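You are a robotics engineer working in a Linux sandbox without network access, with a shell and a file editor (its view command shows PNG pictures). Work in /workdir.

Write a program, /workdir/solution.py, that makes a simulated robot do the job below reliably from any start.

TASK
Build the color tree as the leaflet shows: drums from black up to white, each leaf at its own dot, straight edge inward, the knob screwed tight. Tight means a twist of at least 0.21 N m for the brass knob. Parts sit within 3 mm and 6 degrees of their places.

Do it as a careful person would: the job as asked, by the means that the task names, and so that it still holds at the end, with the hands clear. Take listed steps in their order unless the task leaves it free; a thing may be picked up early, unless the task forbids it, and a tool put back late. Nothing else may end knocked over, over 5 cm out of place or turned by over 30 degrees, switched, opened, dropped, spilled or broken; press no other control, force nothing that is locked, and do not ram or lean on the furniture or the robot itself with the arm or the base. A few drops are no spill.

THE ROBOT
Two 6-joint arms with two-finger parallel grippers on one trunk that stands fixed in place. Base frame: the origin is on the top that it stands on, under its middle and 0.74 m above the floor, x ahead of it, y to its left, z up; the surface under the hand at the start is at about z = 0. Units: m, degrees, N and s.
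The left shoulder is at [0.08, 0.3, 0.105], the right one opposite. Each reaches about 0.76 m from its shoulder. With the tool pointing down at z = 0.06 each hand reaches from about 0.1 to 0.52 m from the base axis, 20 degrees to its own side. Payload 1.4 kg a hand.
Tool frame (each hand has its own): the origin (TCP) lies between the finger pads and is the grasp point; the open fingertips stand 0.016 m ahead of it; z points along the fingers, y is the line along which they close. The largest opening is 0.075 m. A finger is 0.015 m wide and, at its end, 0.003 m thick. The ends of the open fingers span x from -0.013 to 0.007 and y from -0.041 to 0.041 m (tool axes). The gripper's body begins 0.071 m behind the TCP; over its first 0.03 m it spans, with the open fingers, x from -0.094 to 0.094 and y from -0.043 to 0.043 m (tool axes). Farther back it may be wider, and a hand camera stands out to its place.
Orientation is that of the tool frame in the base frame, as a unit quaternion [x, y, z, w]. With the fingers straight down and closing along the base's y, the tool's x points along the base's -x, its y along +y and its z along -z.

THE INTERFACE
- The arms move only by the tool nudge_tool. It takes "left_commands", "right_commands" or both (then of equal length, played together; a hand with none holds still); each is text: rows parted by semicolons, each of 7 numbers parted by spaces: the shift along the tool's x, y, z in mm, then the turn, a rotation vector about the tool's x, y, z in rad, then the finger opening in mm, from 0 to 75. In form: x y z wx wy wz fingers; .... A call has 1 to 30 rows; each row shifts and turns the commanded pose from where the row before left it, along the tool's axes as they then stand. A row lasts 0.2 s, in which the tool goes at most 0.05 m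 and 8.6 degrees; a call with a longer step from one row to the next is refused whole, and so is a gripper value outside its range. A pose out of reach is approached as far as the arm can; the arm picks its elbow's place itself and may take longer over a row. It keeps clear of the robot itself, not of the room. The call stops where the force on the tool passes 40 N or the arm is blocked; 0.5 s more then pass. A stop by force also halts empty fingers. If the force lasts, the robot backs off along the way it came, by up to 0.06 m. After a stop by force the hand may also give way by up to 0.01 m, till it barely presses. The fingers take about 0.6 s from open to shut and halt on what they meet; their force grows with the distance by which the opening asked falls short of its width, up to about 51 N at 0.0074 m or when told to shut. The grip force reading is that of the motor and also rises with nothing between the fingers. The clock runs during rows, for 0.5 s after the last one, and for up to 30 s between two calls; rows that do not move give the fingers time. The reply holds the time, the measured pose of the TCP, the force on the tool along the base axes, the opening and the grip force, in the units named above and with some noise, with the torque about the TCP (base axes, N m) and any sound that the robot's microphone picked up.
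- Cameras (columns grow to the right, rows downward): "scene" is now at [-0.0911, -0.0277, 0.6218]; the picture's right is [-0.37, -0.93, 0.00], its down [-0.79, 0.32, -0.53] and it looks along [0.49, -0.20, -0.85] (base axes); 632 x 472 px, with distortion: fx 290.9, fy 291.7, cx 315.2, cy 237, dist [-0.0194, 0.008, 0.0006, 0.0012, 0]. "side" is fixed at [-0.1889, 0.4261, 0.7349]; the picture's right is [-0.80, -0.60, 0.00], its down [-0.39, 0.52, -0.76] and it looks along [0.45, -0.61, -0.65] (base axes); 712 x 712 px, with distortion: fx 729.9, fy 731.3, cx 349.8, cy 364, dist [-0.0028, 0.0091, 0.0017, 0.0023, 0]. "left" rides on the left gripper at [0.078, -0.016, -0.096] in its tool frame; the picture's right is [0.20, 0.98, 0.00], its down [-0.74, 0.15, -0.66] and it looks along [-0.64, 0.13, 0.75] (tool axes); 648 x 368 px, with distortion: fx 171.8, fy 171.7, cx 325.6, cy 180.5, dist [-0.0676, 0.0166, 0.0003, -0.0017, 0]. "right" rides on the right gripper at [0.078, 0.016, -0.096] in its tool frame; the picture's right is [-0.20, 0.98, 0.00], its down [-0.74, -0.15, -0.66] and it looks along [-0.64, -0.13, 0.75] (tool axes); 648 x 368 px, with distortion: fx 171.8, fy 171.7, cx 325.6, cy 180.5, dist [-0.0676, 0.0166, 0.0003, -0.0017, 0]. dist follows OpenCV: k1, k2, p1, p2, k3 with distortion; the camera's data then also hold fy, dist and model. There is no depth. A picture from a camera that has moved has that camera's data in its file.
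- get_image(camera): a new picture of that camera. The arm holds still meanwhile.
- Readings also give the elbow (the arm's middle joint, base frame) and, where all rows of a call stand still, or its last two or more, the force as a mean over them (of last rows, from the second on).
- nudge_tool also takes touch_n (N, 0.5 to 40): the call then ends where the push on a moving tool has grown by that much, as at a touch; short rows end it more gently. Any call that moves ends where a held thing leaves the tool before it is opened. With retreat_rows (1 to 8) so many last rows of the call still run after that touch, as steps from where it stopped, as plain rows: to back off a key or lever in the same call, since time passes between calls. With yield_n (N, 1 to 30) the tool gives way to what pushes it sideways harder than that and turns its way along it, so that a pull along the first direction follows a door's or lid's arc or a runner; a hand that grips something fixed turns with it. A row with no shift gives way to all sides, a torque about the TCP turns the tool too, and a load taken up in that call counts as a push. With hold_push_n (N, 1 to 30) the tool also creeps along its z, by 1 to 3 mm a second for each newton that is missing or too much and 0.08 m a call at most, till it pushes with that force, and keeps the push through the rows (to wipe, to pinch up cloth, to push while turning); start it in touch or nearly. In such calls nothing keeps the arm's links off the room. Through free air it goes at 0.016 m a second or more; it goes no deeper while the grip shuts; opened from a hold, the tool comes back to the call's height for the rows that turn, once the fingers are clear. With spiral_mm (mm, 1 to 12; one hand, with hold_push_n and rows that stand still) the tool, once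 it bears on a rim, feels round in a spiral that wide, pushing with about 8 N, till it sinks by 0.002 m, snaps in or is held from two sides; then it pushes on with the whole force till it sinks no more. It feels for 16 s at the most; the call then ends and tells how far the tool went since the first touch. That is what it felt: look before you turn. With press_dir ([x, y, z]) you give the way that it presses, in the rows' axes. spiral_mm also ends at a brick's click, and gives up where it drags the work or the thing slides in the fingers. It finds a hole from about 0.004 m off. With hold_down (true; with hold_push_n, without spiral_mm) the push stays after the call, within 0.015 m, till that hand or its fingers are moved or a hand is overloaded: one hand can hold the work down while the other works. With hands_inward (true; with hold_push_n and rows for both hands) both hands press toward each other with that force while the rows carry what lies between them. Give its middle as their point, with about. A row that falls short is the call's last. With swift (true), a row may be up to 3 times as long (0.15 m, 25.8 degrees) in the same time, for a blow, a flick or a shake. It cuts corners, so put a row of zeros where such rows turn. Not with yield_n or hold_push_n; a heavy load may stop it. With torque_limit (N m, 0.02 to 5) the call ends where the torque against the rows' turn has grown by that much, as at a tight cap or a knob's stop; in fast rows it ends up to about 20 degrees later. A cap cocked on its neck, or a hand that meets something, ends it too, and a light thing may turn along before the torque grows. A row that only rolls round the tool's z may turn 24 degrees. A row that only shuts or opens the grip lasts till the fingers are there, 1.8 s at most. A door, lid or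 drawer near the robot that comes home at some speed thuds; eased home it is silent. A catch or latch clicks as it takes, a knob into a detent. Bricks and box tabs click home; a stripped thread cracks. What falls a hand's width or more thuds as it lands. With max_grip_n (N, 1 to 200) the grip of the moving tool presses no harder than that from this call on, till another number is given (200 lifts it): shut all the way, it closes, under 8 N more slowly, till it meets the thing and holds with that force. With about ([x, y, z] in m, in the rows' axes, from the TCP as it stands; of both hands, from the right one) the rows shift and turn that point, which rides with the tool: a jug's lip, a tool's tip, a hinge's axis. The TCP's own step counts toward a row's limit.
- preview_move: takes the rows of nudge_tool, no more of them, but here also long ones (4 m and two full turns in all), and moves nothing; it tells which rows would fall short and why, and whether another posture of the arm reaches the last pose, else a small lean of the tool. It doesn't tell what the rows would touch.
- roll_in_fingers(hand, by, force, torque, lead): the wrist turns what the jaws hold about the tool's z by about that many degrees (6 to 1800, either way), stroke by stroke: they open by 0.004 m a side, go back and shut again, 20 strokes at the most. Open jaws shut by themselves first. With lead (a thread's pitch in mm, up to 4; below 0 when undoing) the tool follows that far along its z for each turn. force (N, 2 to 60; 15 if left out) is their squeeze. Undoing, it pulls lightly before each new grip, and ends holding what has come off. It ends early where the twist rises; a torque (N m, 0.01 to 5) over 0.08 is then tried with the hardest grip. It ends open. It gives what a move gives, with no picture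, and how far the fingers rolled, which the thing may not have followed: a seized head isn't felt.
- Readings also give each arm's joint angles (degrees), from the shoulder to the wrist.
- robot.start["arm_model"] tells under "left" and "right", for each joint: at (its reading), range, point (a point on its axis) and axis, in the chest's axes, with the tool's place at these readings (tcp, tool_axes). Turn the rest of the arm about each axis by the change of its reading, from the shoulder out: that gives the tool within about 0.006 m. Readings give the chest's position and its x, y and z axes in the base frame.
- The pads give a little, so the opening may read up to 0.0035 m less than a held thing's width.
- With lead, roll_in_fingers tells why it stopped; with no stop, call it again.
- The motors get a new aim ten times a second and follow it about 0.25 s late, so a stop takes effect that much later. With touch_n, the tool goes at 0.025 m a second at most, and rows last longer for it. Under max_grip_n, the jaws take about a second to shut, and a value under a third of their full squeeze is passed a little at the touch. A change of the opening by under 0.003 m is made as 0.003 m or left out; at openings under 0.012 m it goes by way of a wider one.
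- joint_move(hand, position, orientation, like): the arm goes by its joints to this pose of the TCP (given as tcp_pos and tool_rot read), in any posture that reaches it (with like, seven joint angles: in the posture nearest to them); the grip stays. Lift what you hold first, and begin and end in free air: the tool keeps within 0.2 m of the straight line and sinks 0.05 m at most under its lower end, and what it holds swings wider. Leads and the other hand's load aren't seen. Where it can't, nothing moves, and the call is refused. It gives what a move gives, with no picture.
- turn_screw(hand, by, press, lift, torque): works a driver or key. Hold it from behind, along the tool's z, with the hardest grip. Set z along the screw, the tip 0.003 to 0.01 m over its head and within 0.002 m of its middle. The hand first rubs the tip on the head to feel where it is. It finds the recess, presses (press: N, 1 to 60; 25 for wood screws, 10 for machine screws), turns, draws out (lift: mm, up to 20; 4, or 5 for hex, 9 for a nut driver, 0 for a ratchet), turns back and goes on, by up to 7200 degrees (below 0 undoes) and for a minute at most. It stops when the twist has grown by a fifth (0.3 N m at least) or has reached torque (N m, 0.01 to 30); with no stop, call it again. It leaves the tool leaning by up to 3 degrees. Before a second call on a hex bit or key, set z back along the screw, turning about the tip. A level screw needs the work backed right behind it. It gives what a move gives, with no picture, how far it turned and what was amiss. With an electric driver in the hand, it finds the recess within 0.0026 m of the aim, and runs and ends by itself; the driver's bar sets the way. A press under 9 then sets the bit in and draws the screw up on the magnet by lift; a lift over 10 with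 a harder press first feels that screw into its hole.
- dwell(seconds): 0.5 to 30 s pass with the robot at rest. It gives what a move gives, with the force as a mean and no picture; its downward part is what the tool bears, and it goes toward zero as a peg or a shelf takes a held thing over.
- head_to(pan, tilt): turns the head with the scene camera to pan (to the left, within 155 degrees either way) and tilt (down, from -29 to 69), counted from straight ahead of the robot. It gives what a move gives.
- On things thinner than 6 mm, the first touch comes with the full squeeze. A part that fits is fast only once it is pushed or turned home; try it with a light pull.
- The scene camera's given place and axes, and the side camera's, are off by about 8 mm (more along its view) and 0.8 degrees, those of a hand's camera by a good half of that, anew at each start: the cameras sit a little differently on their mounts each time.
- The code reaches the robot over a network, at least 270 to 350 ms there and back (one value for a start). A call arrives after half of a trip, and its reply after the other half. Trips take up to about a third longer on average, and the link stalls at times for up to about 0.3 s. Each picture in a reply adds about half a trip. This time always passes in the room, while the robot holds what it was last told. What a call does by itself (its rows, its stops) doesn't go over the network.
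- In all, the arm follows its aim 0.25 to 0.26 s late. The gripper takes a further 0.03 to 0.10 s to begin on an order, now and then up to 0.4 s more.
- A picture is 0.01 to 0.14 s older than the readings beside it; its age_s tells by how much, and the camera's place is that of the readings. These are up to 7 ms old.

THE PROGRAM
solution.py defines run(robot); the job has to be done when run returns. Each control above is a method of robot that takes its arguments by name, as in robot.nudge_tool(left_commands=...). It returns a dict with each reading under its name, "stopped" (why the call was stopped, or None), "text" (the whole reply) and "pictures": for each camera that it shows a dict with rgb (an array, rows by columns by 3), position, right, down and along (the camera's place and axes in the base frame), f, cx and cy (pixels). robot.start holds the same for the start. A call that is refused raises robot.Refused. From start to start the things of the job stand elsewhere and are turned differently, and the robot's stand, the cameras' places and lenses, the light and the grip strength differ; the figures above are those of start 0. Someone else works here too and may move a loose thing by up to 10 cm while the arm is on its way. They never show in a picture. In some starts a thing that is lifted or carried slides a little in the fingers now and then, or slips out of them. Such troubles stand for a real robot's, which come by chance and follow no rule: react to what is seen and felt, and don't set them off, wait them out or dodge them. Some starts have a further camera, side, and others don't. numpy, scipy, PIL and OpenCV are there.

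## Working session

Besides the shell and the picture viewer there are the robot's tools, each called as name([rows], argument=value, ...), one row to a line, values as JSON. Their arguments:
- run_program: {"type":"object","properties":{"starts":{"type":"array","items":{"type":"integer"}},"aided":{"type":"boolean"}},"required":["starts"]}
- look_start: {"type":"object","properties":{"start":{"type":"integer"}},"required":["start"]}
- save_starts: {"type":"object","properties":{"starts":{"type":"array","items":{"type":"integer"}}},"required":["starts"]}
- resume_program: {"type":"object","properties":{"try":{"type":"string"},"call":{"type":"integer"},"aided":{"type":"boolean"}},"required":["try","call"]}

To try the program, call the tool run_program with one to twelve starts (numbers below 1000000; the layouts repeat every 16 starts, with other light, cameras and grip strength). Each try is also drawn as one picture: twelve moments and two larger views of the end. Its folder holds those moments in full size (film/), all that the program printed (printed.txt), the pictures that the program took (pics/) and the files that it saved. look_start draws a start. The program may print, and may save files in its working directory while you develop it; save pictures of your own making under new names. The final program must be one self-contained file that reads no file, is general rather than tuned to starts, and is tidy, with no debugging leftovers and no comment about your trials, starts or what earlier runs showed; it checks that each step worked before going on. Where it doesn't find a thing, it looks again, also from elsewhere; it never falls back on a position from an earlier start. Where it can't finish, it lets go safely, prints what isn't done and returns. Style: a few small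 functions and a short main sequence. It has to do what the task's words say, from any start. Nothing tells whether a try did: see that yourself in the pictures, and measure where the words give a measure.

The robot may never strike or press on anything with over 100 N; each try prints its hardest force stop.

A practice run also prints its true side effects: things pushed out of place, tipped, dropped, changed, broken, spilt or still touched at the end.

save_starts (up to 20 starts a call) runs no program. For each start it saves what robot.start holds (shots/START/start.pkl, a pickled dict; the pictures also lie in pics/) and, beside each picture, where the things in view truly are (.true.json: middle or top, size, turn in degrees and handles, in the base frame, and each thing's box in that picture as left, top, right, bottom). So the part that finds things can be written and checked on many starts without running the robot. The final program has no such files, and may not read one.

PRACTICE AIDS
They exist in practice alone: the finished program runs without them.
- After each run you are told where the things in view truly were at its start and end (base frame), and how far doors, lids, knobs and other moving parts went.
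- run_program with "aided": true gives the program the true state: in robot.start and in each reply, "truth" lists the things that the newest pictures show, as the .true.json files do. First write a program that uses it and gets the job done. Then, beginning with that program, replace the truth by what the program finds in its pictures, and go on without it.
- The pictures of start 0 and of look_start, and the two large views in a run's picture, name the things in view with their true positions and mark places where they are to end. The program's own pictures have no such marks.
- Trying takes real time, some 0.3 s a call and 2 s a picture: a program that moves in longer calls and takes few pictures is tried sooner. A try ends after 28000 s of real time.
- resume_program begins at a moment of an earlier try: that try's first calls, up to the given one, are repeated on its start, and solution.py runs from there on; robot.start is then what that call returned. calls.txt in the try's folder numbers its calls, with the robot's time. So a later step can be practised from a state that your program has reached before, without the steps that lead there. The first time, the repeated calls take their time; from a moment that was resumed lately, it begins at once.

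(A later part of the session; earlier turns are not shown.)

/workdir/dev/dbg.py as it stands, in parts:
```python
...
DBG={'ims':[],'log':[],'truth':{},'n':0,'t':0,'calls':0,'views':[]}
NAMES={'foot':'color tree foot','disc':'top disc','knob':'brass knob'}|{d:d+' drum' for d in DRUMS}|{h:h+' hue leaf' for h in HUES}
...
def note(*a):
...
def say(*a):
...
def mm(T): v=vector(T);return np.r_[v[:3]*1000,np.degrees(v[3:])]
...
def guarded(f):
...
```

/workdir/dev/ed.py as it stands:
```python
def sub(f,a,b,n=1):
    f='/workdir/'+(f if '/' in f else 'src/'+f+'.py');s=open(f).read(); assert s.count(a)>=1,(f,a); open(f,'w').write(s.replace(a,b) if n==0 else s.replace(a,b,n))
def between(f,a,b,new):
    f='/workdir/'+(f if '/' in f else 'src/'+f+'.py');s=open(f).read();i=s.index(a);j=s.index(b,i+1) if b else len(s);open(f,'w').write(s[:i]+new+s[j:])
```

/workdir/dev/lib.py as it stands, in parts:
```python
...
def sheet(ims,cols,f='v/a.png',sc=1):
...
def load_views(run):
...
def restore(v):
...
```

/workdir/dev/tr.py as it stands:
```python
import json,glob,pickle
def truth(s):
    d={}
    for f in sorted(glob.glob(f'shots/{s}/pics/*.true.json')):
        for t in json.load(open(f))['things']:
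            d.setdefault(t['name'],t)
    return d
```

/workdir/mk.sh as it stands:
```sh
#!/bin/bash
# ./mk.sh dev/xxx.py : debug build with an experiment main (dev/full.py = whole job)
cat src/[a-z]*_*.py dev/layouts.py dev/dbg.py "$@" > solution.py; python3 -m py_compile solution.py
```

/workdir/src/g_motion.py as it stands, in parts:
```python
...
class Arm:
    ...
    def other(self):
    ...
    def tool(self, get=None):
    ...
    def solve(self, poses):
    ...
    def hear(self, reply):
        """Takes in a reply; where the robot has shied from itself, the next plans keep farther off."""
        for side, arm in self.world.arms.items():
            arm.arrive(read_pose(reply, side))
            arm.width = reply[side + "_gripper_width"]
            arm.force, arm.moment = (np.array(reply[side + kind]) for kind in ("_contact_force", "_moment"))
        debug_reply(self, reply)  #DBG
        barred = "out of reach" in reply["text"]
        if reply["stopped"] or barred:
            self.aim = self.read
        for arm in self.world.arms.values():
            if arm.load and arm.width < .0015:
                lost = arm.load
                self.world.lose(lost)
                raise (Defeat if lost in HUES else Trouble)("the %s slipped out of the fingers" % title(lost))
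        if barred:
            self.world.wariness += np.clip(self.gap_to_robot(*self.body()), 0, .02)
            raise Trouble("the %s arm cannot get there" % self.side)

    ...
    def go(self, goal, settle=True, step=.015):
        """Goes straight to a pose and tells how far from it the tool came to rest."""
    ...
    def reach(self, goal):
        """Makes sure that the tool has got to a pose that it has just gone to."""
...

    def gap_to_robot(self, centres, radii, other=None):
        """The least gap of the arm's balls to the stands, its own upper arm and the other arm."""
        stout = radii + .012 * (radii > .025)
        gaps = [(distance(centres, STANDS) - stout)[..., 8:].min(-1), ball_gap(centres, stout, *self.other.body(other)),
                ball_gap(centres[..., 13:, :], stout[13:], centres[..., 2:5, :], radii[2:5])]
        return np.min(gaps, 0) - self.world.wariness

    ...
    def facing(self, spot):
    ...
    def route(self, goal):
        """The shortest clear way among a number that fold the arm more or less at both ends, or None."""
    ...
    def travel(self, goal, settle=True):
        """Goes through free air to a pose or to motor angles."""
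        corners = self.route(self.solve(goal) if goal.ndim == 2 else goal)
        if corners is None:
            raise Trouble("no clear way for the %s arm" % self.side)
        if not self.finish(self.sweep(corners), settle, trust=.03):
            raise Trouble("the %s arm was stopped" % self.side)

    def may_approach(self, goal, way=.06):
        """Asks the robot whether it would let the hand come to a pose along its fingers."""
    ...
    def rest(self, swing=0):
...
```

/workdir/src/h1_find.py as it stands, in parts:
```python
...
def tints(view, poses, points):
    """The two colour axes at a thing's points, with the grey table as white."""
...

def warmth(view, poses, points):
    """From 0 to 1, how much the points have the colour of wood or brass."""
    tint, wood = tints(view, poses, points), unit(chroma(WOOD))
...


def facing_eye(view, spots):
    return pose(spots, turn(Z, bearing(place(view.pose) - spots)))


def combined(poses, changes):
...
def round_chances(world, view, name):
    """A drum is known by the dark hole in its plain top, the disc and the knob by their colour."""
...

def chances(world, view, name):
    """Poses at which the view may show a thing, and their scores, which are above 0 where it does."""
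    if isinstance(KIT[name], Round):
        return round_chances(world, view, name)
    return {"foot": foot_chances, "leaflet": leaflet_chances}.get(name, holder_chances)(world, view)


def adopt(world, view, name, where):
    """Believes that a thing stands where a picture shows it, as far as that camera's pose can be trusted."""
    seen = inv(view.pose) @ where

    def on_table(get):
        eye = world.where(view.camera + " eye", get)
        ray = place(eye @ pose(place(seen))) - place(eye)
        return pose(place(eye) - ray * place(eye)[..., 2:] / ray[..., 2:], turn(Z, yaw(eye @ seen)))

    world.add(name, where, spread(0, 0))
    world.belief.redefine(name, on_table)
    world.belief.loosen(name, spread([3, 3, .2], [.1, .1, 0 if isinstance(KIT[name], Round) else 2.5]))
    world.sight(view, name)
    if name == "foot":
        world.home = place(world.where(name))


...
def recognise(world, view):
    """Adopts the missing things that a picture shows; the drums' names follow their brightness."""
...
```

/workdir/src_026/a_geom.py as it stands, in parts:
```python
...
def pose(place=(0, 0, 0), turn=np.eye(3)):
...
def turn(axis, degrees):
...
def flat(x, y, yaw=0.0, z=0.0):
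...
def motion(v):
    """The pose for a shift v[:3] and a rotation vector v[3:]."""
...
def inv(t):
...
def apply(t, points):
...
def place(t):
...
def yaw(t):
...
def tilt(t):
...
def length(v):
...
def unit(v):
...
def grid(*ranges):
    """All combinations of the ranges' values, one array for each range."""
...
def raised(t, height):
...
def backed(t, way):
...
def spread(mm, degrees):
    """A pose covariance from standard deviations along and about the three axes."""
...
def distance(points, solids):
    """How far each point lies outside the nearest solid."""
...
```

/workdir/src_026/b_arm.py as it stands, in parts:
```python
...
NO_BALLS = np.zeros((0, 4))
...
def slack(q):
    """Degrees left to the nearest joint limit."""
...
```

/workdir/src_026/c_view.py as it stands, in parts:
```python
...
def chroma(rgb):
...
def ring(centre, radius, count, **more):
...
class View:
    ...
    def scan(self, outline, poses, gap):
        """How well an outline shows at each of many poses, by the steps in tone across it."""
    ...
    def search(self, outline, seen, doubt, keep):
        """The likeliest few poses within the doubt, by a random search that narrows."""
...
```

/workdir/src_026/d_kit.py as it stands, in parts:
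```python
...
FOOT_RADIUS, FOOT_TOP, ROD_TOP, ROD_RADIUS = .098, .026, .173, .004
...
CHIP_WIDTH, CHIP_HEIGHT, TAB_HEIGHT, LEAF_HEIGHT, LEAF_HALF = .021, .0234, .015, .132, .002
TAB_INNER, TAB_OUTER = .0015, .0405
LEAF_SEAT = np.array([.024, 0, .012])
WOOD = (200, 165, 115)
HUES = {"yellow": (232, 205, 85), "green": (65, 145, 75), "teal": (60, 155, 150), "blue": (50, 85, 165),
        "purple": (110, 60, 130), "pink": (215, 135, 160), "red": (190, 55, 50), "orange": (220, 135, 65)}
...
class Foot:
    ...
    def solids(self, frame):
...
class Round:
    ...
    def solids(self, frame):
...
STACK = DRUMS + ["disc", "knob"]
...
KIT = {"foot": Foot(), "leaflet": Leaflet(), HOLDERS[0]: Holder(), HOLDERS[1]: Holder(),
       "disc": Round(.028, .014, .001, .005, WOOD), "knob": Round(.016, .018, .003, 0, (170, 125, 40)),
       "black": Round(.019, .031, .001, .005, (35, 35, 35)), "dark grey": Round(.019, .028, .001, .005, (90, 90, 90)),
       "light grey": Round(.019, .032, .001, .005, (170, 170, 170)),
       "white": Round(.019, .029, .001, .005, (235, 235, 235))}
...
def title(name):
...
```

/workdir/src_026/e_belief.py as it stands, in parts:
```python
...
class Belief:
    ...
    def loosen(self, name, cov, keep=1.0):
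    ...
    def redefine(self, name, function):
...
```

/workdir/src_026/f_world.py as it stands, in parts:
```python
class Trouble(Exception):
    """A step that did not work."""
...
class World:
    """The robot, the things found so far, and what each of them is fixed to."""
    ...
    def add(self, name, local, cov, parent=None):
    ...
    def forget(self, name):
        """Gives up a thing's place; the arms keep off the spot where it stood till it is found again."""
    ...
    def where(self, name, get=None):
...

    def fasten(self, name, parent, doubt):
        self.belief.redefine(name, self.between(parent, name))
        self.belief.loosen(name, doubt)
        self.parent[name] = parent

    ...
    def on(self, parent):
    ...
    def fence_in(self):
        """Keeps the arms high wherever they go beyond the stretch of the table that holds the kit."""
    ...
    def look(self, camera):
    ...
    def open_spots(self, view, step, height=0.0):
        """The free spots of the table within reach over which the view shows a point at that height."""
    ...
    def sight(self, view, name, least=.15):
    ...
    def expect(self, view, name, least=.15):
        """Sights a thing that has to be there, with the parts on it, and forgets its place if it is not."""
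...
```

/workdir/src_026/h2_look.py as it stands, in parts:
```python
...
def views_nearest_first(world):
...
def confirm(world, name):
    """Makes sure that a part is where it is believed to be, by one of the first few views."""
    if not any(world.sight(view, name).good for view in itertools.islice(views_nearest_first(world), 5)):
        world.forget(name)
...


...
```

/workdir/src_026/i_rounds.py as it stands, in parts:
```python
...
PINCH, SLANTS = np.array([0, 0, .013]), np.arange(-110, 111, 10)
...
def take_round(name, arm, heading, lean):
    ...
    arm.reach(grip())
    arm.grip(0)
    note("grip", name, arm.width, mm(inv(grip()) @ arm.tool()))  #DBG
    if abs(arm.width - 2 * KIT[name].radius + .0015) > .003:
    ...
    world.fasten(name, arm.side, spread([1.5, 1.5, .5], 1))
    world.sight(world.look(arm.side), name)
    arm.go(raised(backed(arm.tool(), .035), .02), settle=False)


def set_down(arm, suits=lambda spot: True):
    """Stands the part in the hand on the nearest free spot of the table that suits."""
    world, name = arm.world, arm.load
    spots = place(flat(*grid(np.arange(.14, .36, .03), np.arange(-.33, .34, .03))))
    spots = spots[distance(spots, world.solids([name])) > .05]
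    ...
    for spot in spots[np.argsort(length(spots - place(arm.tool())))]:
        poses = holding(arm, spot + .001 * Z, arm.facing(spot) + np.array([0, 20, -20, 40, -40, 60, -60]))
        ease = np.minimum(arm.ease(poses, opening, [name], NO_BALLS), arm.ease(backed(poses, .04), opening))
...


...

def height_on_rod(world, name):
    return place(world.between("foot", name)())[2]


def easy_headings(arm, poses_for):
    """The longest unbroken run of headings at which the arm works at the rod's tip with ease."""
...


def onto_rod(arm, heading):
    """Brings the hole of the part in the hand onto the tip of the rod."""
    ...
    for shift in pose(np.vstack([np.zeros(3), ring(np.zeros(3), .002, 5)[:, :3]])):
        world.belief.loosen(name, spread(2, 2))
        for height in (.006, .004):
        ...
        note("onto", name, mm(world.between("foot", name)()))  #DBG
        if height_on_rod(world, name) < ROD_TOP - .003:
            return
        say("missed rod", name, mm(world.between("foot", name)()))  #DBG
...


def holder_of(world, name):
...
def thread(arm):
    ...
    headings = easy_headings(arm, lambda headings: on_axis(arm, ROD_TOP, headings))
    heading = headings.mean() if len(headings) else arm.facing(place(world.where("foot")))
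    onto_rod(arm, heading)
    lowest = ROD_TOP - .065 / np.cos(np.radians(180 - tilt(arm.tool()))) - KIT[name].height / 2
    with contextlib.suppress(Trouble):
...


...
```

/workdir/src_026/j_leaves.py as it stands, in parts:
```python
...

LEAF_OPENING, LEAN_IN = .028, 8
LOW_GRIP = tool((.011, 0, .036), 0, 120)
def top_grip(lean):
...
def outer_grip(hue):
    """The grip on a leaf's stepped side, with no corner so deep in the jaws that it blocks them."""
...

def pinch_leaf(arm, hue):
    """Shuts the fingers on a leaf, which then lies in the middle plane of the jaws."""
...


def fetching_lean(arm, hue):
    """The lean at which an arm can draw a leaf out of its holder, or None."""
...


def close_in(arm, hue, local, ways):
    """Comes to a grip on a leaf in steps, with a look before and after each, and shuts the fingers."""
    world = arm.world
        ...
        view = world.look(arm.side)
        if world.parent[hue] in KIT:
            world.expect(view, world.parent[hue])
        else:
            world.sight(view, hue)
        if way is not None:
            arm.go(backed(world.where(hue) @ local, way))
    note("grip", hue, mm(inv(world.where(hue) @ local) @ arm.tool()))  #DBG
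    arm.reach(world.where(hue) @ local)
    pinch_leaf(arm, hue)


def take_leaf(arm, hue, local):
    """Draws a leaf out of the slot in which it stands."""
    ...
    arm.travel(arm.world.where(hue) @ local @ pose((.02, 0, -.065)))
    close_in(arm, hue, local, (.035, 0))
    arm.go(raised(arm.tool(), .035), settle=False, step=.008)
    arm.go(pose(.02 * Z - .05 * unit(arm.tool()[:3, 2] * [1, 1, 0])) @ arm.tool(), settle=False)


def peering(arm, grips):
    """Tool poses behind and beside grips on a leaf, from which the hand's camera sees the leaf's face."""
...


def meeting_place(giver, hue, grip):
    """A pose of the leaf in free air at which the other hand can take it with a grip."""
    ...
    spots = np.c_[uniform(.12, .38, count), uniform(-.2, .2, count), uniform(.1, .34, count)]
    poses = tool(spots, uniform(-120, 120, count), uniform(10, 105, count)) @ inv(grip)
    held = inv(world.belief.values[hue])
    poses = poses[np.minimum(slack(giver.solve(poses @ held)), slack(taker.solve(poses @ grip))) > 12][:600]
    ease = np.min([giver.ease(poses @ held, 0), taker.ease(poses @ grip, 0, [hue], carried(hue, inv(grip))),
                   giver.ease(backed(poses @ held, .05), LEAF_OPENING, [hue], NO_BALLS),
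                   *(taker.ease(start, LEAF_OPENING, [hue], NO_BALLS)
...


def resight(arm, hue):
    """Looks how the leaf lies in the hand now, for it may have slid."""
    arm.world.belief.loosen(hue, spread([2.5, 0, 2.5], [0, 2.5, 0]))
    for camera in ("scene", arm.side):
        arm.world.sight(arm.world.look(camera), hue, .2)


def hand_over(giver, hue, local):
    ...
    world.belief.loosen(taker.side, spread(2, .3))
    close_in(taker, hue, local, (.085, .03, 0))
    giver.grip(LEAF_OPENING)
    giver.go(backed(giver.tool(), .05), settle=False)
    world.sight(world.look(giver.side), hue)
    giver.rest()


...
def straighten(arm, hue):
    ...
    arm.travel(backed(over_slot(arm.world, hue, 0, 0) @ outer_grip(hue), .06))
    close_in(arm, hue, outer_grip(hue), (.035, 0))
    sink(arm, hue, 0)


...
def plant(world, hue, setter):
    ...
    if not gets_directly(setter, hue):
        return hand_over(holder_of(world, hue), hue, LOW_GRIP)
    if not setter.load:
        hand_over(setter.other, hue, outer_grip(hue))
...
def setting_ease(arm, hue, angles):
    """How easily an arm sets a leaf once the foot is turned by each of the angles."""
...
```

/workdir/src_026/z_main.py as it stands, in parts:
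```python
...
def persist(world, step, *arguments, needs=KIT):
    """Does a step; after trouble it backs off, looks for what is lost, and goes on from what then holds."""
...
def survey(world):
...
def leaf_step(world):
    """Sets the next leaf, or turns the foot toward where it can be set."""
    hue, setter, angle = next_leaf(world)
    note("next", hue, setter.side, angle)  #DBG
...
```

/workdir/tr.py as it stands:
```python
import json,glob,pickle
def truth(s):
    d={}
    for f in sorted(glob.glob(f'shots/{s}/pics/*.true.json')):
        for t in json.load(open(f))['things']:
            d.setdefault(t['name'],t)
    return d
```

```bash
cd /workdir/dev && cat > e27.py <<'E'
from ed import *
# shared grip handling
sub('g_motion','''    def gap_to_robot(''','''    def take_hold(self, name, width, middle=np.zeros(3)):
        """Shuts the fingers on a thing, which then lies square to the jaws with a middle point between them."""
        world = self.world
        self.grip(0)
        note("hold", name, self.width)  #DBG
        if self.width < .0015 or abs(self.width - width + .001) > .003:
            if not world.parent[name]:
                world.forget(name)
            raise Trouble("the fingers missed the " + title(name))
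        world.fasten(name, self.side)
        held = world.belief.values[name]
        closing = held[1, :3].round()
        square = motion(np.r_[0, 0, 0, np.cross(held[:3, :3] @ closing, Y)]) @ held
        world.belief.values[name] = pose(-apply(square, middle) * Y) @ square
        world.belief.loosen(name, spread(.4, .3), keep=np.r_[1 - abs(closing), abs(closing)])
        self.allow_slide(.8)

    def allow_slide(self, much):
        """The thing in the hand may have slid and turned between the jaws by so many mm and degrees."""
        closing = abs(self.world.belief.values[self.load][1, :3].round())
        self.world.belief.loosen(self.load, spread(much * (1 - closing), much * closing))

    def gap_to_robot(''')
sub('f_world','''    def fasten(self, name, parent, doubt):
        self.belief.redefine(name, self.between(parent, name))
        self.belief.loosen(name, doubt)
''','''    def fasten(self, name, parent):
        self.belief.redefine(name, self.between(parent, name))
''')
sub('g_motion','raise (Defeat if lost in HUES else Trouble)(','raise Trouble(')
sub('g_motion','''        corners = self.route(self.solve(goal) if goal.ndim == 2 else goal)
        if corners is None:
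''','''        goal = self.solve(goal) if goal.ndim == 2 else goal
        corners = self.route(goal)
        if corners is None or slack(goal) < -2:
''')
between('i_rounds','''    arm.grip(0)
    note("grip", name''','''    world.sight(world.look(arm.side), name)''','''    facing_hand = flat(0, 0, heading - yaw(world.where(name)))
    world.belief.redefine(name, lambda get: get(name) @ facing_hand)
    arm.take_hold(name, 2 * KIT[name].radius)
''')
sub('i_rounds','np.arange(.14, .36, .03), np.arange(-.33, .34, .03)','np.arange(.14, .39, .03), np.arange(min(world.across), max(world.across), .03)')
sub('i_rounds','arm.facing(spot) + np.array([0, 20, -20, 40, -40, 60, -60]))','arm.facing(spot) + SLANTS[np.argsort(np.abs(SLANTS))])')
sub('i_rounds','world.belief.loosen(name, spread(2, 2))','arm.allow_slide(2)')
sub('i_rounds','''        if height_on_rod(world, name) < ROD_TOP - .003:
''','''        spot = place(world.between("foot", name)())
        if spot[2] < ROD_TOP - .003 and length(spot[:2]) < .006:
''')
between('i_rounds','def height_on_rod','def easy_headings','')
sub('i_rounds','''    heading = headings.mean() if len(headings) else arm.facing(place(world.where("foot")))
    onto_rod(arm, heading)
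''','''    if not len(headings):
        set_down(arm)
        raise Trouble("the %s has to be taken another way" % title(name))
    heading = headings.mean()
    onto_rod(arm, heading)
''')
sub('h2_look','world.sight(view, name).good for view in','world.sight(view, name, .19).good for view in')
# finding a fallen leaf
between('h1_find','def warmth','def facing_eye','''def likeness(view, poses, points, colour=WOOD):
    """From 0 to 1, how much the points have the hue of a colour."""
    tint, hue = tints(view, poses, points), unit(chroma(colour))
    return np.clip((tint @ hue - 1.5 * length(np.cross(tint, hue))) / .15, 0, 1)


''')
sub('h1_find','warmth(','likeness(',0)
sub('h1_find','def chances(','''def leaf_chances(world, view, hue):
    """A leaf that has slipped out of a hand lies on the table, on either face."""
    leaf, spots = KIT[hue], pose(world.open_spots(view, .005))
    spots = spots[likeness(view, spots, ring(np.zeros(3), .012, 6)[:, :3], leaf.colour).mean(1) > .5]
    faces = pose(turn=turn(X, np.array([90, -90]))) @ pose((-CHIP_WIDTH, 0, -LEAF_HEIGHT / 2))
    poses = combined(spots, combined(flat(0, 0, np.arange(0, 360, 5), LEAF_HALF), faces))
    outline = leaf.outline(Y)
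    outline[:, [1, 7]] = 0
    return poses, view.scan(outline, poses, .006) - .3


def chances(''')
sub('h1_find','''        return round_chances(world, view, name)
''','''        return round_chances(world, view, name)
    if name in HUES:
        return leaf_chances(world, view, name)
''')
between('h1_find','def adopt','    world.sight(view, name)','''def adopt(world, view, name, where):
    """Believes that a thing is where a picture shows it, as far as that camera's pose can be trusted."""
    ground = flat(*place(where)[:2], yaw(where))
    seen = inv(view.pose) @ ground

    def on_table(get):
        eye = world.where(view.camera + " eye", get)
        ray = place(eye @ pose(place(seen))) - place(eye)
        spot = place(eye) - ray * place(eye)[..., 2:] / ray[..., 2:]
        return pose(spot, turn(Z, yaw(eye @ seen))) @ inv(ground) @ where

    world.add(name, where, spread(0, 0))
    world.belief.redefine(name, on_table)
    upright = spread([3, 3, .2], [.1, .1, 0 if name in STACK else 2.5])
    world.belief.loosen(name, spread([4, 2, 4], 3) if name in HUES else upright)
''')
# leaves
between('j_leaves','def pinch_leaf','def fetching_lean','''def tab_grips(where):
    """Grips on the two edges of a lying leaf's tab, the most upright first."""
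    lying = pose(turn=turn(X, 90 * np.sign(where[2, 1])))
    lean, heading = grid([-10, 0, -20, 10, -30, 20, 30], [90, -90])
    return inv(lying) @ tool(apply(lying, (CHIP_WIDTH, 0, .003)), heading, lean) @ pose((.0015, 0, -.0145))


def holds_tab(arm):
    return arm.width > TAB_WIDTH / 2


''')
sub('j_leaves','with a look before and after each, and shuts the fingers."""','with a look before and after each."""')
sub('j_leaves','''    arm.reach(world.where(hue) @ local)
    pinch_leaf(arm, hue)
''','''    arm.reach(world.where(hue) @ local)
''')
sub('j_leaves','''    close_in(arm, hue, local, (.035, 0))
''','''    close_in(arm, hue, local, (.035, 0))
    arm.take_hold(hue, 2 * LEAF_HALF)
''')
sub('j_leaves','''(.085, .03, 0))
    giver.grip(LEAF_OPENING)
''','''(.085, .03, 0))
    taker.take_hold(hue, 2 * LEAF_HALF)
    giver.grip(giver.width + LETTING_GO)
''')
sub('j_leaves','''outer_grip(hue), (.035, 0))
''','''outer_grip(hue), (.035, 0))
    arm.take_hold(hue, 2 * LEAF_HALF)
''')
sub('j_leaves','LEAF_OPENING, LEAN_IN = .028, 8','LEAF_OPENING, LETTING_GO, LEAN_IN = .028, .025, 8')
sub('d_kit','TAB_INNER, TAB_OUTER = .0015, .0405','TAB_INNER, TAB_OUTER, TAB_WIDTH = .0015, .0405, .039')
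sub('j_leaves','''        if world.parent[hue] in KIT:
            world.expect(view, world.parent[hue])
        else:
            world.sight(view, hue)
''','''        if holder_of(world, hue):
            world.sight(view, hue)
        else:
            world.expect(view, world.parent[hue] or hue)
''')
sub('j_leaves','def peering','''def gathering_grip(world, hue):
    """An arm and a grip for a lying leaf; best is the arm that can hand it straight to one that sets it."""
    grips, opening, plans = tab_grips(world.where(hue)), TAB_WIDTH + LETTING_GO, []
    for arm in world.arms.values():
        poses = world.where(hue) @ grips
        ease = np.min([arm.ease(backed(poses, way), opening, [hue]) for way in (0, .07)], 0)
        handy = setting_ease(arm.other, hue, np.arange(-180, 180, 8)).max() > .3
        plans += [(min(ease[index], .6) + .3 * handy - .02 * index, arm, grips[index])
                  for index in np.flatnonzero(ease > 0)]
    for _, arm, grip in sorted(plans, key=lambda plan: -plan[0]):
        arm.opening = opening
        if arm.may_approach(world.where(hue) @ grip, .07):
            return arm, grip
    raise Trouble("no arm reaches the %s leaf" % hue)


def gather(world, hue):
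    """Picks a lying leaf up by the edges of its tab, with the fingertips resting on the table."""
    arm, grip = gathering_grip(world, hue)
    say("gather", hue, arm.side, mm(world.where(hue) @ grip)[:3], 180 - tilt(world.where(hue) @ grip))  #DBG
    arm.travel(backed(world.where(hue) @ grip, .07))
    close_in(arm, hue, backed(grip, .015), (.02, 0))
    arm.go(backed(world.where(hue) @ grip, -.006), settle=False, step=.004)
    world.look(arm.side)  #DBG
    arm.take_hold(hue, TAB_WIDTH, CHIP_WIDTH * X)
    arm.go(raised(arm.tool(), .06), settle=False, step=.008)
    arm.allow_slide(3)
    world.sight(world.look(arm.side), hue)


def peering''')
sub('j_leaves','''    poses = tool(spots, uniform(-120, 120, count), uniform(10, 105, count)) @ inv(grip)
''','''    rolls = flat(0, 0, uniform(-110, 110, count) * holds_tab(giver))
    poses = tool(spots, uniform(-120, 120, count), uniform(10, 105, count)) @ rolls @ inv(grip)
''')
sub('j_leaves','giver.ease(poses @ held, 0)','giver.ease(poses @ held, giver.width)')
sub('j_leaves','.05), LEAF_OPENING, [hue], NO_BALLS)','.05), giver.width + LETTING_GO, [hue], NO_BALLS)')
sub('j_leaves','    arm.world.belief.loosen(hue, spread([2.5, 0, 2.5], [0, 2.5, 0]))\n','    arm.allow_slide(2.5)\n')
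sub('j_leaves','''        return hand_over(holder_of(world, hue), hue, LOW_GRIP)
''','''        giver = holder_of(world, hue)
        return hand_over(giver, hue, top_grip(42) if holds_tab(giver) else LOW_GRIP)
''')
sub('z_main','''    """Sets the next leaf, or turns the foot toward where it can be set."""
''','''    """Sets the next leaf, or turns the foot toward where it can be set; a fallen leaf is picked up first."""
    for hue in world.on(None):
        if hue in HUES:
            gather(world, hue)
''')
E
python3 e27.py && cd .. && cat > dev/t57.py <<'E'
from lib import *
for r,hue in (('026_start85','teal'),('026_start95','purple')):
    V=load_views(r);v=V[max(V.keys())];w,view=restore(v);view.truth=v['truth'];w.fence_in()
    for h in HUES:
        t=time.process_time();poses,sc=leaf_chances(w,view,h);print(h,len(poses),sc.max(initial=-9).round(2),round(time.process_time()-t,1),end='; ')
    recognise(w,view);print(DBG['log'][-2:]);print(apply(w.where(hue),KIT[hue].corners.max(0)/2)*1000,yaw(w.where(hue)),w.where(hue)[2,:3],v['truth'][NAMES[hue]])
    sheet([cv2.imdecode(i,1) for i in DBG['ims']],2,sc=2)
    grips=tab_grips(w.where(hue))
    for arm in w.arms.values():
        poses=w.where(hue)@grips
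        print(arm.side,np.min([arm.ease(backed(poses, way), .064, [hue]) for way in (0, .07)], 0).round(1))
        for k in (0,1):
            w.belief.values['tmp']=keep=w.belief.values[hue];w.parent[hue]=arm.side;w.belief.values[hue]=inv(grips[k]);arm.width=.038
            for g in (outer_grip(hue),top_grip(42)):
                try:
                    T=meeting_place(arm,hue,g);print('   ',DBG['log'][-1],place(T)*1000,'normal',T[:3,1])
                except Trouble as e: print(e)
            w.parent[hue]=None;w.belief.values[hue]=keep;arm.width=.0
E
python3 dev/t57.py | cut -c1-400 | head -50
```

```text
(no output)
```

View /workdir/v/a.png

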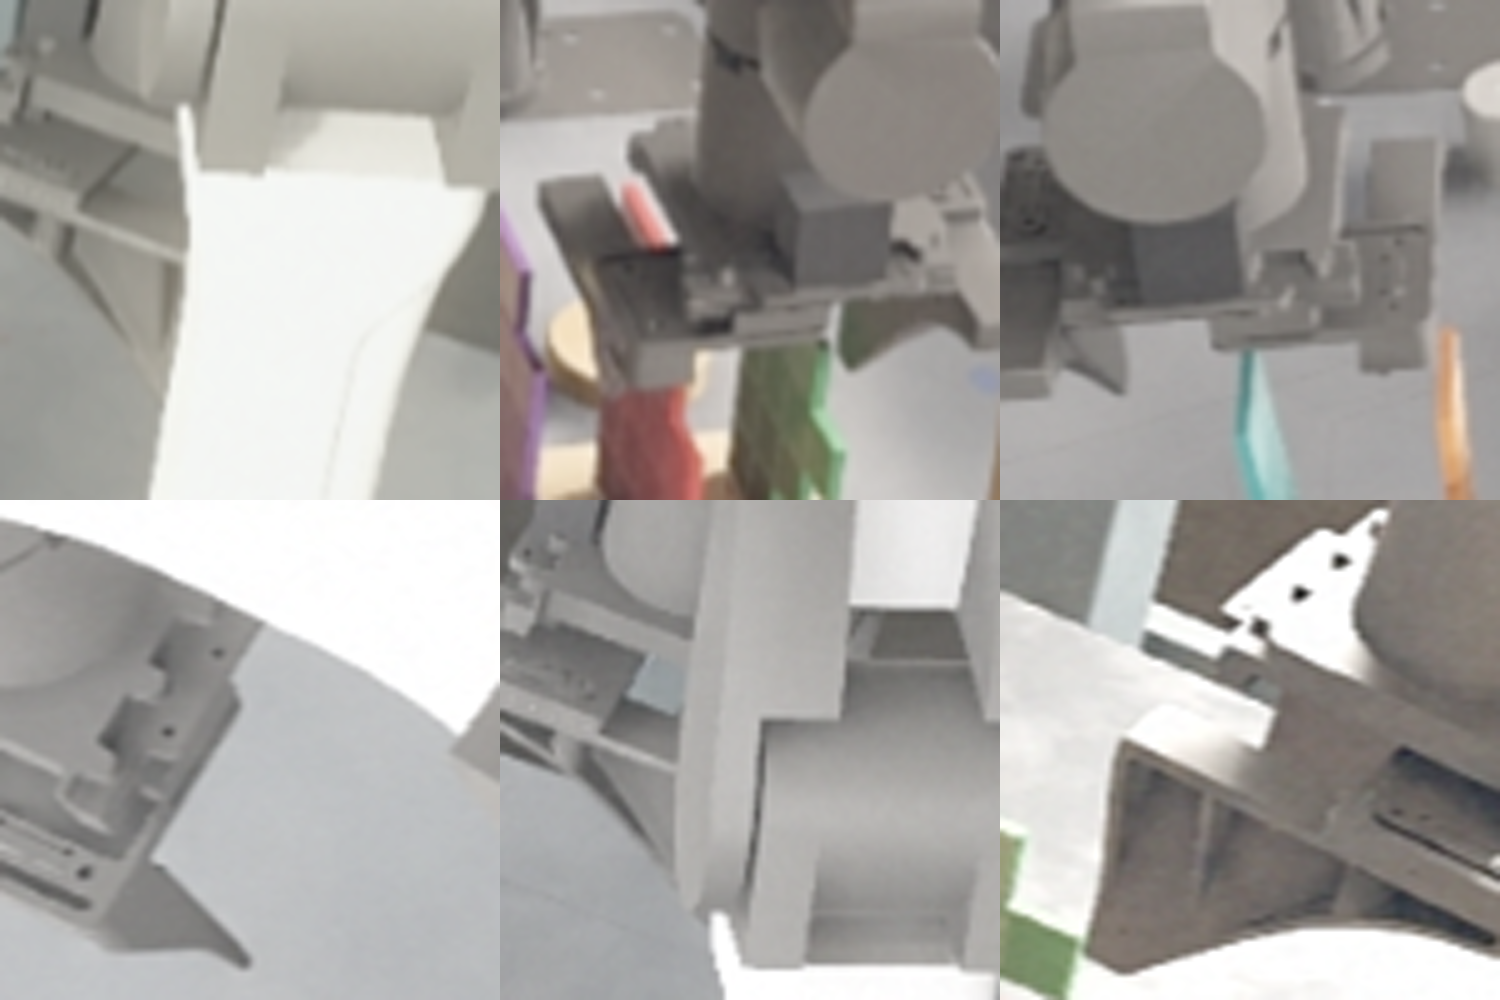

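```bash
cd /workdir && grep -c take_hold src/*.py | grep -v ':0'; free -m | head -2; timeout 200 python3 -u dev/t57.py 2>&1 | cut -c1-400 | head -30; echo rc ${PIPESTATUS[0]}
```

```text
src/g_motion.py:1
src/i_rounds.py:1
src/j_leaves.py:4
               total        used        free      shared  buff/cache   available
Mem:            3984         268        3799          13          82        3716
yellow 259344 -0.01 5.7; green 0 -9.0 0.5; teal 42624 0.24 1.3; blue 1872 -0.08 0.6; purple 0 -9.0 0.5; pink 2448 -0.04 0.6; red 10800 -0.05 0.8; 
rc 137
```

```bash
cd /workdir/dev && python3 - <<'E'
from ed import *
sub('h1_find','''    spots = spots[likeness(view, spots, ring(np.zeros(3), .012, 6)[:, :3], leaf.colour).mean(1) > .5]
''','''    inner, outer = (likeness(view, spots, ring(np.zeros(3), radius, 8)[:, :3], leaf.colour) for radius in (.015, .09))
    spots = spots[np.argsort(outer.mean(1) - inner.mean(1))[:300]]
''')
E
cd ..; timeout 400 python3 -u dev/t57.py 2>&1 | cut -c1-400 | head -50; echo rc ${PIPESTATUS[0]}
```

```text
yellow 43200 -0.05 1.7; green 43200 -0.09 1.4; teal 43200 0.24 1.3; blue 43200 -0.06 1.5; purple 43200 -0.01 1.5; pink 43200 -0.04 1.5; red 43200 -0.03 1.5; orange 43200 -0.01 1.4; ['[0s c0]   find teal 0.24 next 0.11 [328.2   29.19   2.  ] -165.000', '[0s c0]   fit #0 0 s teal 0.47/77  inn [ 1.71 -0.47 -2.52  0.13 -0.48  2.89]  vs truth [-14.22  59.97  66.47] [-89.79   3.46   1.08] tilt 90']
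[313.32 -40.92   0.98] -164.66255217336888 [-0.04 -1.    0.  ] [0.31, -0.038, 0.002, -163.0, 90]
left [-0.5 -3.1  0.4 -3.4 -3.4 -2.8  0.7 -3.8 -5.6 -2.7  1.  -4.1  1.  -4.5]
    [0s c0] meeting 205 1.000 0.017 [393.64 217.51  82.53] normal [ 0.41 -0.81 -0.41]
    [0s c0] meeting 12 1.000 0.045 [301.53  69.73  89.37] normal [-0.21 -0.47 -0.86]
    [0s c0] meeting 31 1.000 0.050 [304.2  207.51  96.19] normal [ 0.11 -0.47 -0.87]
    [0s c0] meeting 2 1.000 0.094 [228.13  -7.76 105.08] normal [-0.25 -0.68 -0.69]
right [ 0.  -0.2 -0.4  1.   0.1 -2.7 -1.   0.9 -0.5 -4.6 -1.6  0.6 -2.5  0.1]
    [0s c0] meeting 11 1.000 0.017 [198.94 -12.83  51.07] normal [-0.14  0.9  -0.41]
    [0s c0] meeting 150 1.000 0.045 [278.22  52.81  71.73] normal [ 0.01  0.49 -0.87]
    [0s c0] meeting 1 0.843 0.050 [204.72 -94.23 171.54] normal [ 0.1   0.83 -0.55]
    [0s c0] meeting 32 1.000 0.094 [394.66  47.42 235.23] normal [ 0.12  0.83 -0.54]
yellow 43200 -0.04 1.4; green 43200 -0.13 1.2; teal 43200 -0.05 1.2; blue 43200 -0.1 1.2; purple 43200 0.13 1.3; pink 43200 -0.05 1.3; red 43200 -0.04 1.3; orange 43200 0.01 1.2; ['[0s c0]   find purple 0.13 next -0.01 [168.33 -28.92   2.  ] -5.000', '[0s c0]   fit #1 0 s purple 0.40/83  inn [-0.73  0.58 -0.12 -1.21  3.04  2.89]  vs truth [-15.64 -69.37  65.42] [-91.21   3.87   0.66] tilt 90']
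[218.01  30.61  -1.47] -7.839168745660861 [-0.04 -1.   -0.02] [0.225, 0.036, 0.002, -6.0, 90]
left [-2.6 -1.9 -2.9 -1.1 -2.4 -1.9 -3.2 -0.5 -2.3 -4.6 -3.6  0.4 -4.   0.7]
    [0s c0] meeting 140 1.000 0.017 [354.49 161.98  79.66] normal [ 0.06 -0.84 -0.54]
    [0s c0] meeting 10 1.000 0.045 [246.38  46.9  181.96] normal [-0.05 -0.79 -0.61]
    [0s c0] meeting 23 1.000 0.050 [372.55 205.45 171.66] normal [ 0.41 -0.5  -0.76]
    [0s c0] meeting 3 0.715 0.094 [244.93 102.33 117.43] normal [ 0.   -0.83 -0.55]
right [ 0.  -4.  -0.5 -4.2 -0.6 -3.8 -0.6 -4.5 -2.3 -3.7 -0.9 -4.7 -0.8 -5. ]
    [0s c0] meeting 7 0.811 0.017 [178.78   9.4  126.  ] normal [-0.22  0.7  -0.68]
    [0s c0] meeting 75 1.000 0.045 [397.46 -64.75 135.82] normal [ 0.15  0.73 -0.67]
    [0s c0] meeting 2 0.431 0.050 [211.63 -36.47 230.09] normal [-0.05  0.71 -0.71]
    [0s c0] meeting 24 1.000 0.094 [ 345.44 -216.55  218.67] normal [ 0.43  0.54 -0.72]
rc 0
```

View /workdir/v/a.png

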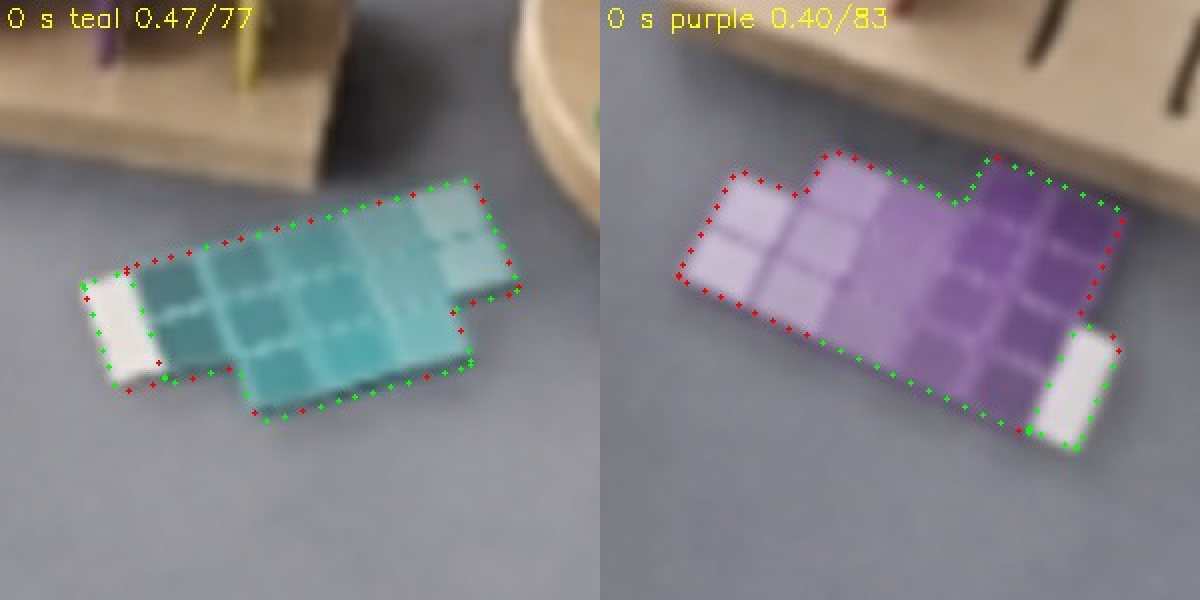

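```bash
cd /workdir && cat > dev/drop.py <<'E'
def drop(world,arm):
    hue=arm.load;u=world.chance.uniform;arm.other.rest()
    for _ in range(300):
        spot=np.array([u(.15,.33),u(-.25,.2),u(.03,.07)])
        if distance(spot*[1,1,0],world.solids([hue]))<.075: continue
        T=pose(spot,turn(Z,u(-180,180))@turn(X,u(-25,25))@turn(Y,u(-30,30)))@pose((-.03,0,0))@inv(world.belief.values[hue])
        if arm.ease(T[None],0)[0]>.3 and arm.route(arm.solve(T)) is not None: break
    arm.travel(T,settle=False);world.forget(hue);arm.grip(.05);arm.go(backed(arm.tool(),.05),settle=False)
LEANS=[]
def tab_grips(where):
    lying = pose(turn=turn(X, 90 * np.sign(where[2, 1])))
    lean, heading = grid(sorted(range(-50,41,10),key=lambda l:abs(l-LEANS[-1])), [90, -90])
    return inv(lying) @ tool(apply(lying, (CHIP_WIDTH, 0, .003)), heading, lean) @ pose((.0015, 0, -.0145))
def cycle(world,hue):
    if not holder_of(world,hue): gather(world,hue)
    giver=holder_of(world,hue)
    if holds_tab(giver): hand_over(giver,hue,outer_grip(hue))
def run(robot):
    world=World(robot);world.chance=np.random.default_rng(int(abs(robot.start['left_tcp_pos'][0])*1e4))
    survey(world)
    for hue in world.chance.permutation(list(HUES))[:2]:
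        hue=str(hue);arm=next(a for a in world.arms.values() if fetching_lean(a,hue))
        persist(world,lambda w:take_leaf(arm,hue,top_grip(fetching_lean(arm,hue))))
        for k in range(3):
            LEANS.append([0,20,-20,40,-40,-10][len(LEANS)])
            drop(world,holder_of(world,hue))
            persist(world,cycle,hue)
        drop(world,holder_of(world,hue));search(world,KIT,views_nearest_first(world))
run=guarded(run)
E
./mk.sh dev/drop.py
```

```text
(no output)
```

run_program(starts=[1,5,15], aided=true)

```text
start 1: the program ran to its end; ended at 374 s after 150 calls; force stops 0; side effects: ct purple is still touched; picture: runs/027_start1/film.png
truly, at the start (base frame, m): color tree foot middle [0.361, 0.021, 0.087], turned 168.0 degrees; black drum middle [0.231, -0.156, 0.016], turned 64.0 degrees; dark grey drum middle [0.227, 0.193, 0.014], turned -80.0 degrees; light grey drum middle [0.145, -0.219, 0.016], turned 146.0 degrees; white drum middle [0.188, 0.12, 0.015], turned -34.0 degrees; green hue leaf middle [0.386, 0.323, 0.075], turned 2.0 degrees; red hue leaf middle [0.387, 0.277, 0.076], turned 2.0 degrees; purple hue leaf middle [0.389, 0.231, 0.076], turned 2.0 degrees; yellow hue leaf middle [0.391, 0.185, 0.075], turned 2.0 degrees; blue hue leaf middle [0.472, -0.14, 0.076], turned -1.0 degrees; pink hue leaf middle [0.472, -0.186, 0.075], turned -1.0 degrees; orange hue leaf middle [0.471, -0.232, 0.075], turned -1.0 degrees; teal hue leaf middle [0.46, -0.283, 0.075], turned -1.0 degrees; top disc middle [0.256, 0.312, 0.007], turned 62.0 degrees; brass knob middle [0.313, -0.173, 0.009], turned -155.0 degrees; leaf holder middle [0.367, 0.253, 0.012], turned -88.0 degrees
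truly, at the end (base frame, m): color tree foot middle [0.285, 0.044, 0.087], turned 167.0 degrees; black drum middle [0.231, -0.156, 0.016], turned 64.0 degrees; dark grey drum middle [0.227, 0.193, 0.014], turned -80.0 degrees; light grey drum middle [0.145, -0.219, 0.016], turned 146.0 degrees; white drum middle [0.188, 0.12, 0.015], turned -34.0 degrees; green hue leaf middle [0.386, 0.323, 0.075], turned 2.0 degrees; red hue leaf middle [0.387, 0.277, 0.076], turned 2.0 degrees; purple hue leaf middle [0.172, -0.028, 0.183], turned 47.0 degrees; yellow hue leaf middle [0.391, 0.185, 0.075], turned 2.0 degrees; blue hue leaf middle [0.472, -0.14, 0.076], turned -1.0 degrees; pink hue leaf middle [0.472, -0.186, 0.075], turned -1.0 degrees; orange hue leaf middle [0.471, -0.232, 0.075], turned -1.0 degrees; teal hue leaf middle [0.46, -0.283, 0.075], turned -1.0 degrees; top disc middle [0.256, 0.312, 0.007], turned 62.0 degrees; brass knob middle [0.313, -0.173, 0.009], turned -155.0 degrees; leaf holder middle [0.45, -0.208, 0.012], turned -91.0 degrees
[104s c31] TROUBLE the first holder is not where it was
[125s c39] TROUBLE the second holder is not where it was
[184s c61] gather purple right [ 290.7 -267.9   17.4] 4.092
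[190s c63] TROUBLE the purple leaf is not where it was
[190s c64] gather purple right [ 338.3 -247.3   17.4] 8.516
[203s c68] TROUBLE the purple leaf is not where it was
[203s c69] gather purple right [ 338.7 -245.5   16.5] 11.574
[255s c93] TROUBLE the fingers missed the purple leaf
[293s c109] TROUBLE the fingers missed the purple leaf
[332s c125] TROUBLE the fingers missed the purple leaf
[370s c141] TROUBLE the fingers missed the purple leaf
[374s c143] h>.Trouble: the fingers missed the purple leaf

During handling of the above exception, another exception occurred:

Traceback (most recent call last):
  File "solution.py", line 2060, in run
    try: f(robot)
         ~^^^^^^^
  File "solution.py", line 2124, in run
    persist(world,cycle,hue)
    ~~~~~~~^^^^^^^^^^^^^^^^^
  File "solution.py", line 1914, in persist
    raise Defeat(trouble)
<run_path>.Defeat: the fingers missed the purple leaf

start 5: the program ran to its end; ended at 407 s after 173 calls; force stops 0; side effects: none; picture: runs/027_start5/film.png
truly, at the start (base frame, m): color tree foot middle [0.412, -0.213, 0.087], turned 6.0 degrees; black drum middle [0.252, -0.422, 0.016], turned 137.0 degrees; dark grey drum middle [0.101, -0.044, 0.014], turned 120.0 degrees; light grey drum middle [0.185, -0.45, 0.016], turned 172.0 degrees; white drum middle [0.227, -0.179, 0.015], turned 14.0 degrees; green hue leaf middle [0.448, 0.109, 0.075], turned -11.0 degrees; red hue leaf middle [0.438, 0.064, 0.076], turned -11.0 degrees; purple hue leaf middle [0.43, 0.018, 0.076], turned -11.0 degrees; yellow hue leaf middle [0.421, -0.027, 0.075], turned -11.0 degrees; blue hue leaf middle [0.398, -0.393, 0.076], turned -7.0 degrees; pink hue leaf middle [0.394, -0.433, 0.075], turned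 -7.0 degrees; orange hue leaf middle [0.389, -0.479, 0.075], turned -7.0 degrees; teal hue leaf middle [0.373, -0.523, 0.075], turned -7.0 degrees; top disc middle [0.122, -0.181, 0.007], turned -138.0 degrees; brass knob middle [0.116, -0.474, 0.009], turned -137.0 degrees; leaf holder middle [0.413, 0.045, 0.012], turned -101.0 degrees
truly, at the end (base frame, m): color tree foot middle [0.412, -0.213, 0.087], turned 6.0 degrees; black drum middle [0.252, -0.422, 0.016], turned 137.0 degrees; dark grey drum middle [0.099, -0.046, 0.014], turned 120.0 degrees; light grey drum middle [0.185, -0.45, 0.016], turned 172.0 degrees; white drum middle [0.227, -0.179, 0.015], turned 14.0 degrees; green hue leaf middle [0.141, 0.041, 0.005], turned -59.0 degrees; red hue leaf middle [0.438, 0.064, 0.076], turned -11.0 degrees; purple hue leaf middle [0.43, 0.018, 0.076], turned -11.0 degrees; yellow hue leaf middle [0.173, -0.045, 0.002], turned -146.0 degrees; blue hue leaf middle [0.398, -0.393, 0.076], turned -7.0 degrees; pink hue leaf middle [0.394, -0.433, 0.075], turned -7.0 degrees; orange hue leaf middle [0.389, -0.479, 0.075], turned -7.0 degrees; teal hue leaf middle [0.373, -0.523, 0.075], turned -7.0 degrees; top disc middle [0.122, -0.181, 0.007], turned -138.0 degrees; brass knob middle [0.116, -0.474, 0.009], turned -137.0 degrees; leaf holder middle [0.413, 0.045, 0.012], turned -101.0 degrees
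[150s c49] gather yellow left [227.3  62.2  15.1] 0.916
[227s c83] gather yellow left [241.4 101.9  15.1] 20.963
[300s c117] gather yellow left [175.8  86.   16.5] 10.000
[308s c120] TROUBLE the yellow leaf is not where it was
[308s c121] gather yellow left [169.3  89.1  18.2] 9.107
[406s c166] nish
    done = self.play(np.vstack([path, path[-1] + SETTLE]) if settle else path)
  File "solution.py", line 890, in play
    reply = self.world.robot.nudge_tool(**self.commands(part), **options)
           ~~~~~~~~~~~~^^
Refused: row 4 steps farther than a row can; nothing moved

start 15: the program ran to its end; ended at 210 s after 74 calls; force stops 0; side effects: none; picture: runs/027_start15/film.png
truly, at the start (base frame, m): color tree foot middle [0.249, -0.181, 0.087], turned -3.0 degrees; black drum middle [-0.049, -0.25, 0.016], turned -38.0 degrees; dark grey drum middle [0.113, 0.046, 0.014], turned -34.0 degrees; light grey drum middle [0.057, -0.464, 0.016], turned 16.0 degrees; white drum middle [0.039, -0.141, 0.015], turned 88.0 degrees; green hue leaf middle [0.336, 0.112, 0.075], turned -3.0 degrees; red hue leaf middle [0.333, 0.067, 0.076], turned -3.0 degrees; purple hue leaf middle [0.331, 0.021, 0.076], turned -3.0 degrees; yellow hue leaf middle [0.33, -0.025, 0.075], turned -3.0 degrees; blue hue leaf middle [0.296, -0.36, 0.076], turned -15.0 degrees; pink hue leaf middle [0.283, -0.405, 0.075], turned -15.0 degrees; orange hue leaf middle [0.271, -0.449, 0.075], turned -15.0 degrees; teal hue leaf middle [0.249, -0.491, 0.075], turned -15.0 degrees; top disc middle [0.073, 0.154, 0.007], turned -32.0 degrees; brass knob middle [-0.014, -0.423, 0.009], turned -84.0 degrees; leaf holder middle [0.257, -0.421, 0.012], turned -105.0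 degrees
truly, at the end (base frame, m): color tree foot middle [0.249, -0.181, 0.087], turned -3.0 degrees; black drum middle [-0.049, -0.25, 0.016], turned -38.0 degrees; dark grey drum middle [0.113, 0.046, 0.014], turned -34.0 degrees; light grey drum middle [0.057, -0.464, 0.016], turned 16.0 degrees; white drum middle [0.039, -0.141, 0.015], turned 88.0 degrees; green hue leaf middle [0.336, 0.112, 0.075], turned -3.0 degrees; red hue leaf middle [0.333, 0.067, 0.076], turned -3.0 degrees; purple hue leaf middle [0.331, 0.021, 0.076], turned -3.0 degrees; yellow hue leaf middle [0.33, -0.025, 0.075], turned -3.0 degrees; blue hue leaf middle [0.295, -0.36, 0.076], turned -15.0 degrees; pink hue leaf middle [0.283, -0.405, 0.075], turned -15.0 degrees; orange hue leaf middle [0.215, 0.309, 0.002], turned -7.0 degrees; teal hue leaf middle [0.249, -0.491, 0.075], turned -15.0 degrees; top disc middle [0.073, 0.154, 0.007], turned -32.0 degrees; brass knob middle [-0.014, -0.423, 0.009], turned -84.0 degrees; leaf holder middle [0.311, 0.044, 0.012], turned -93.0 degrees
[210s c69] 
    self.finish(self.line(goal, step), settle)
    ~~~~~~~~~~~^^^^^^^^^^^^^^^^^^^^^^^^^^^^^^^
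  File "solution.py", line 903, in finish
    done = self.play(np.vstack([path, path[-1] + SETTLE]) if settle else path)
  File "solution.py", line 892, in play
    self.hear(reply)
    ~~~~~~~~~^^^^^^^
  File "solution.py", line 879, in hear
    raise Trouble("the %s arm cannot get there" % self.side)
<run_path>.Trouble: the right arm cannot get there
```

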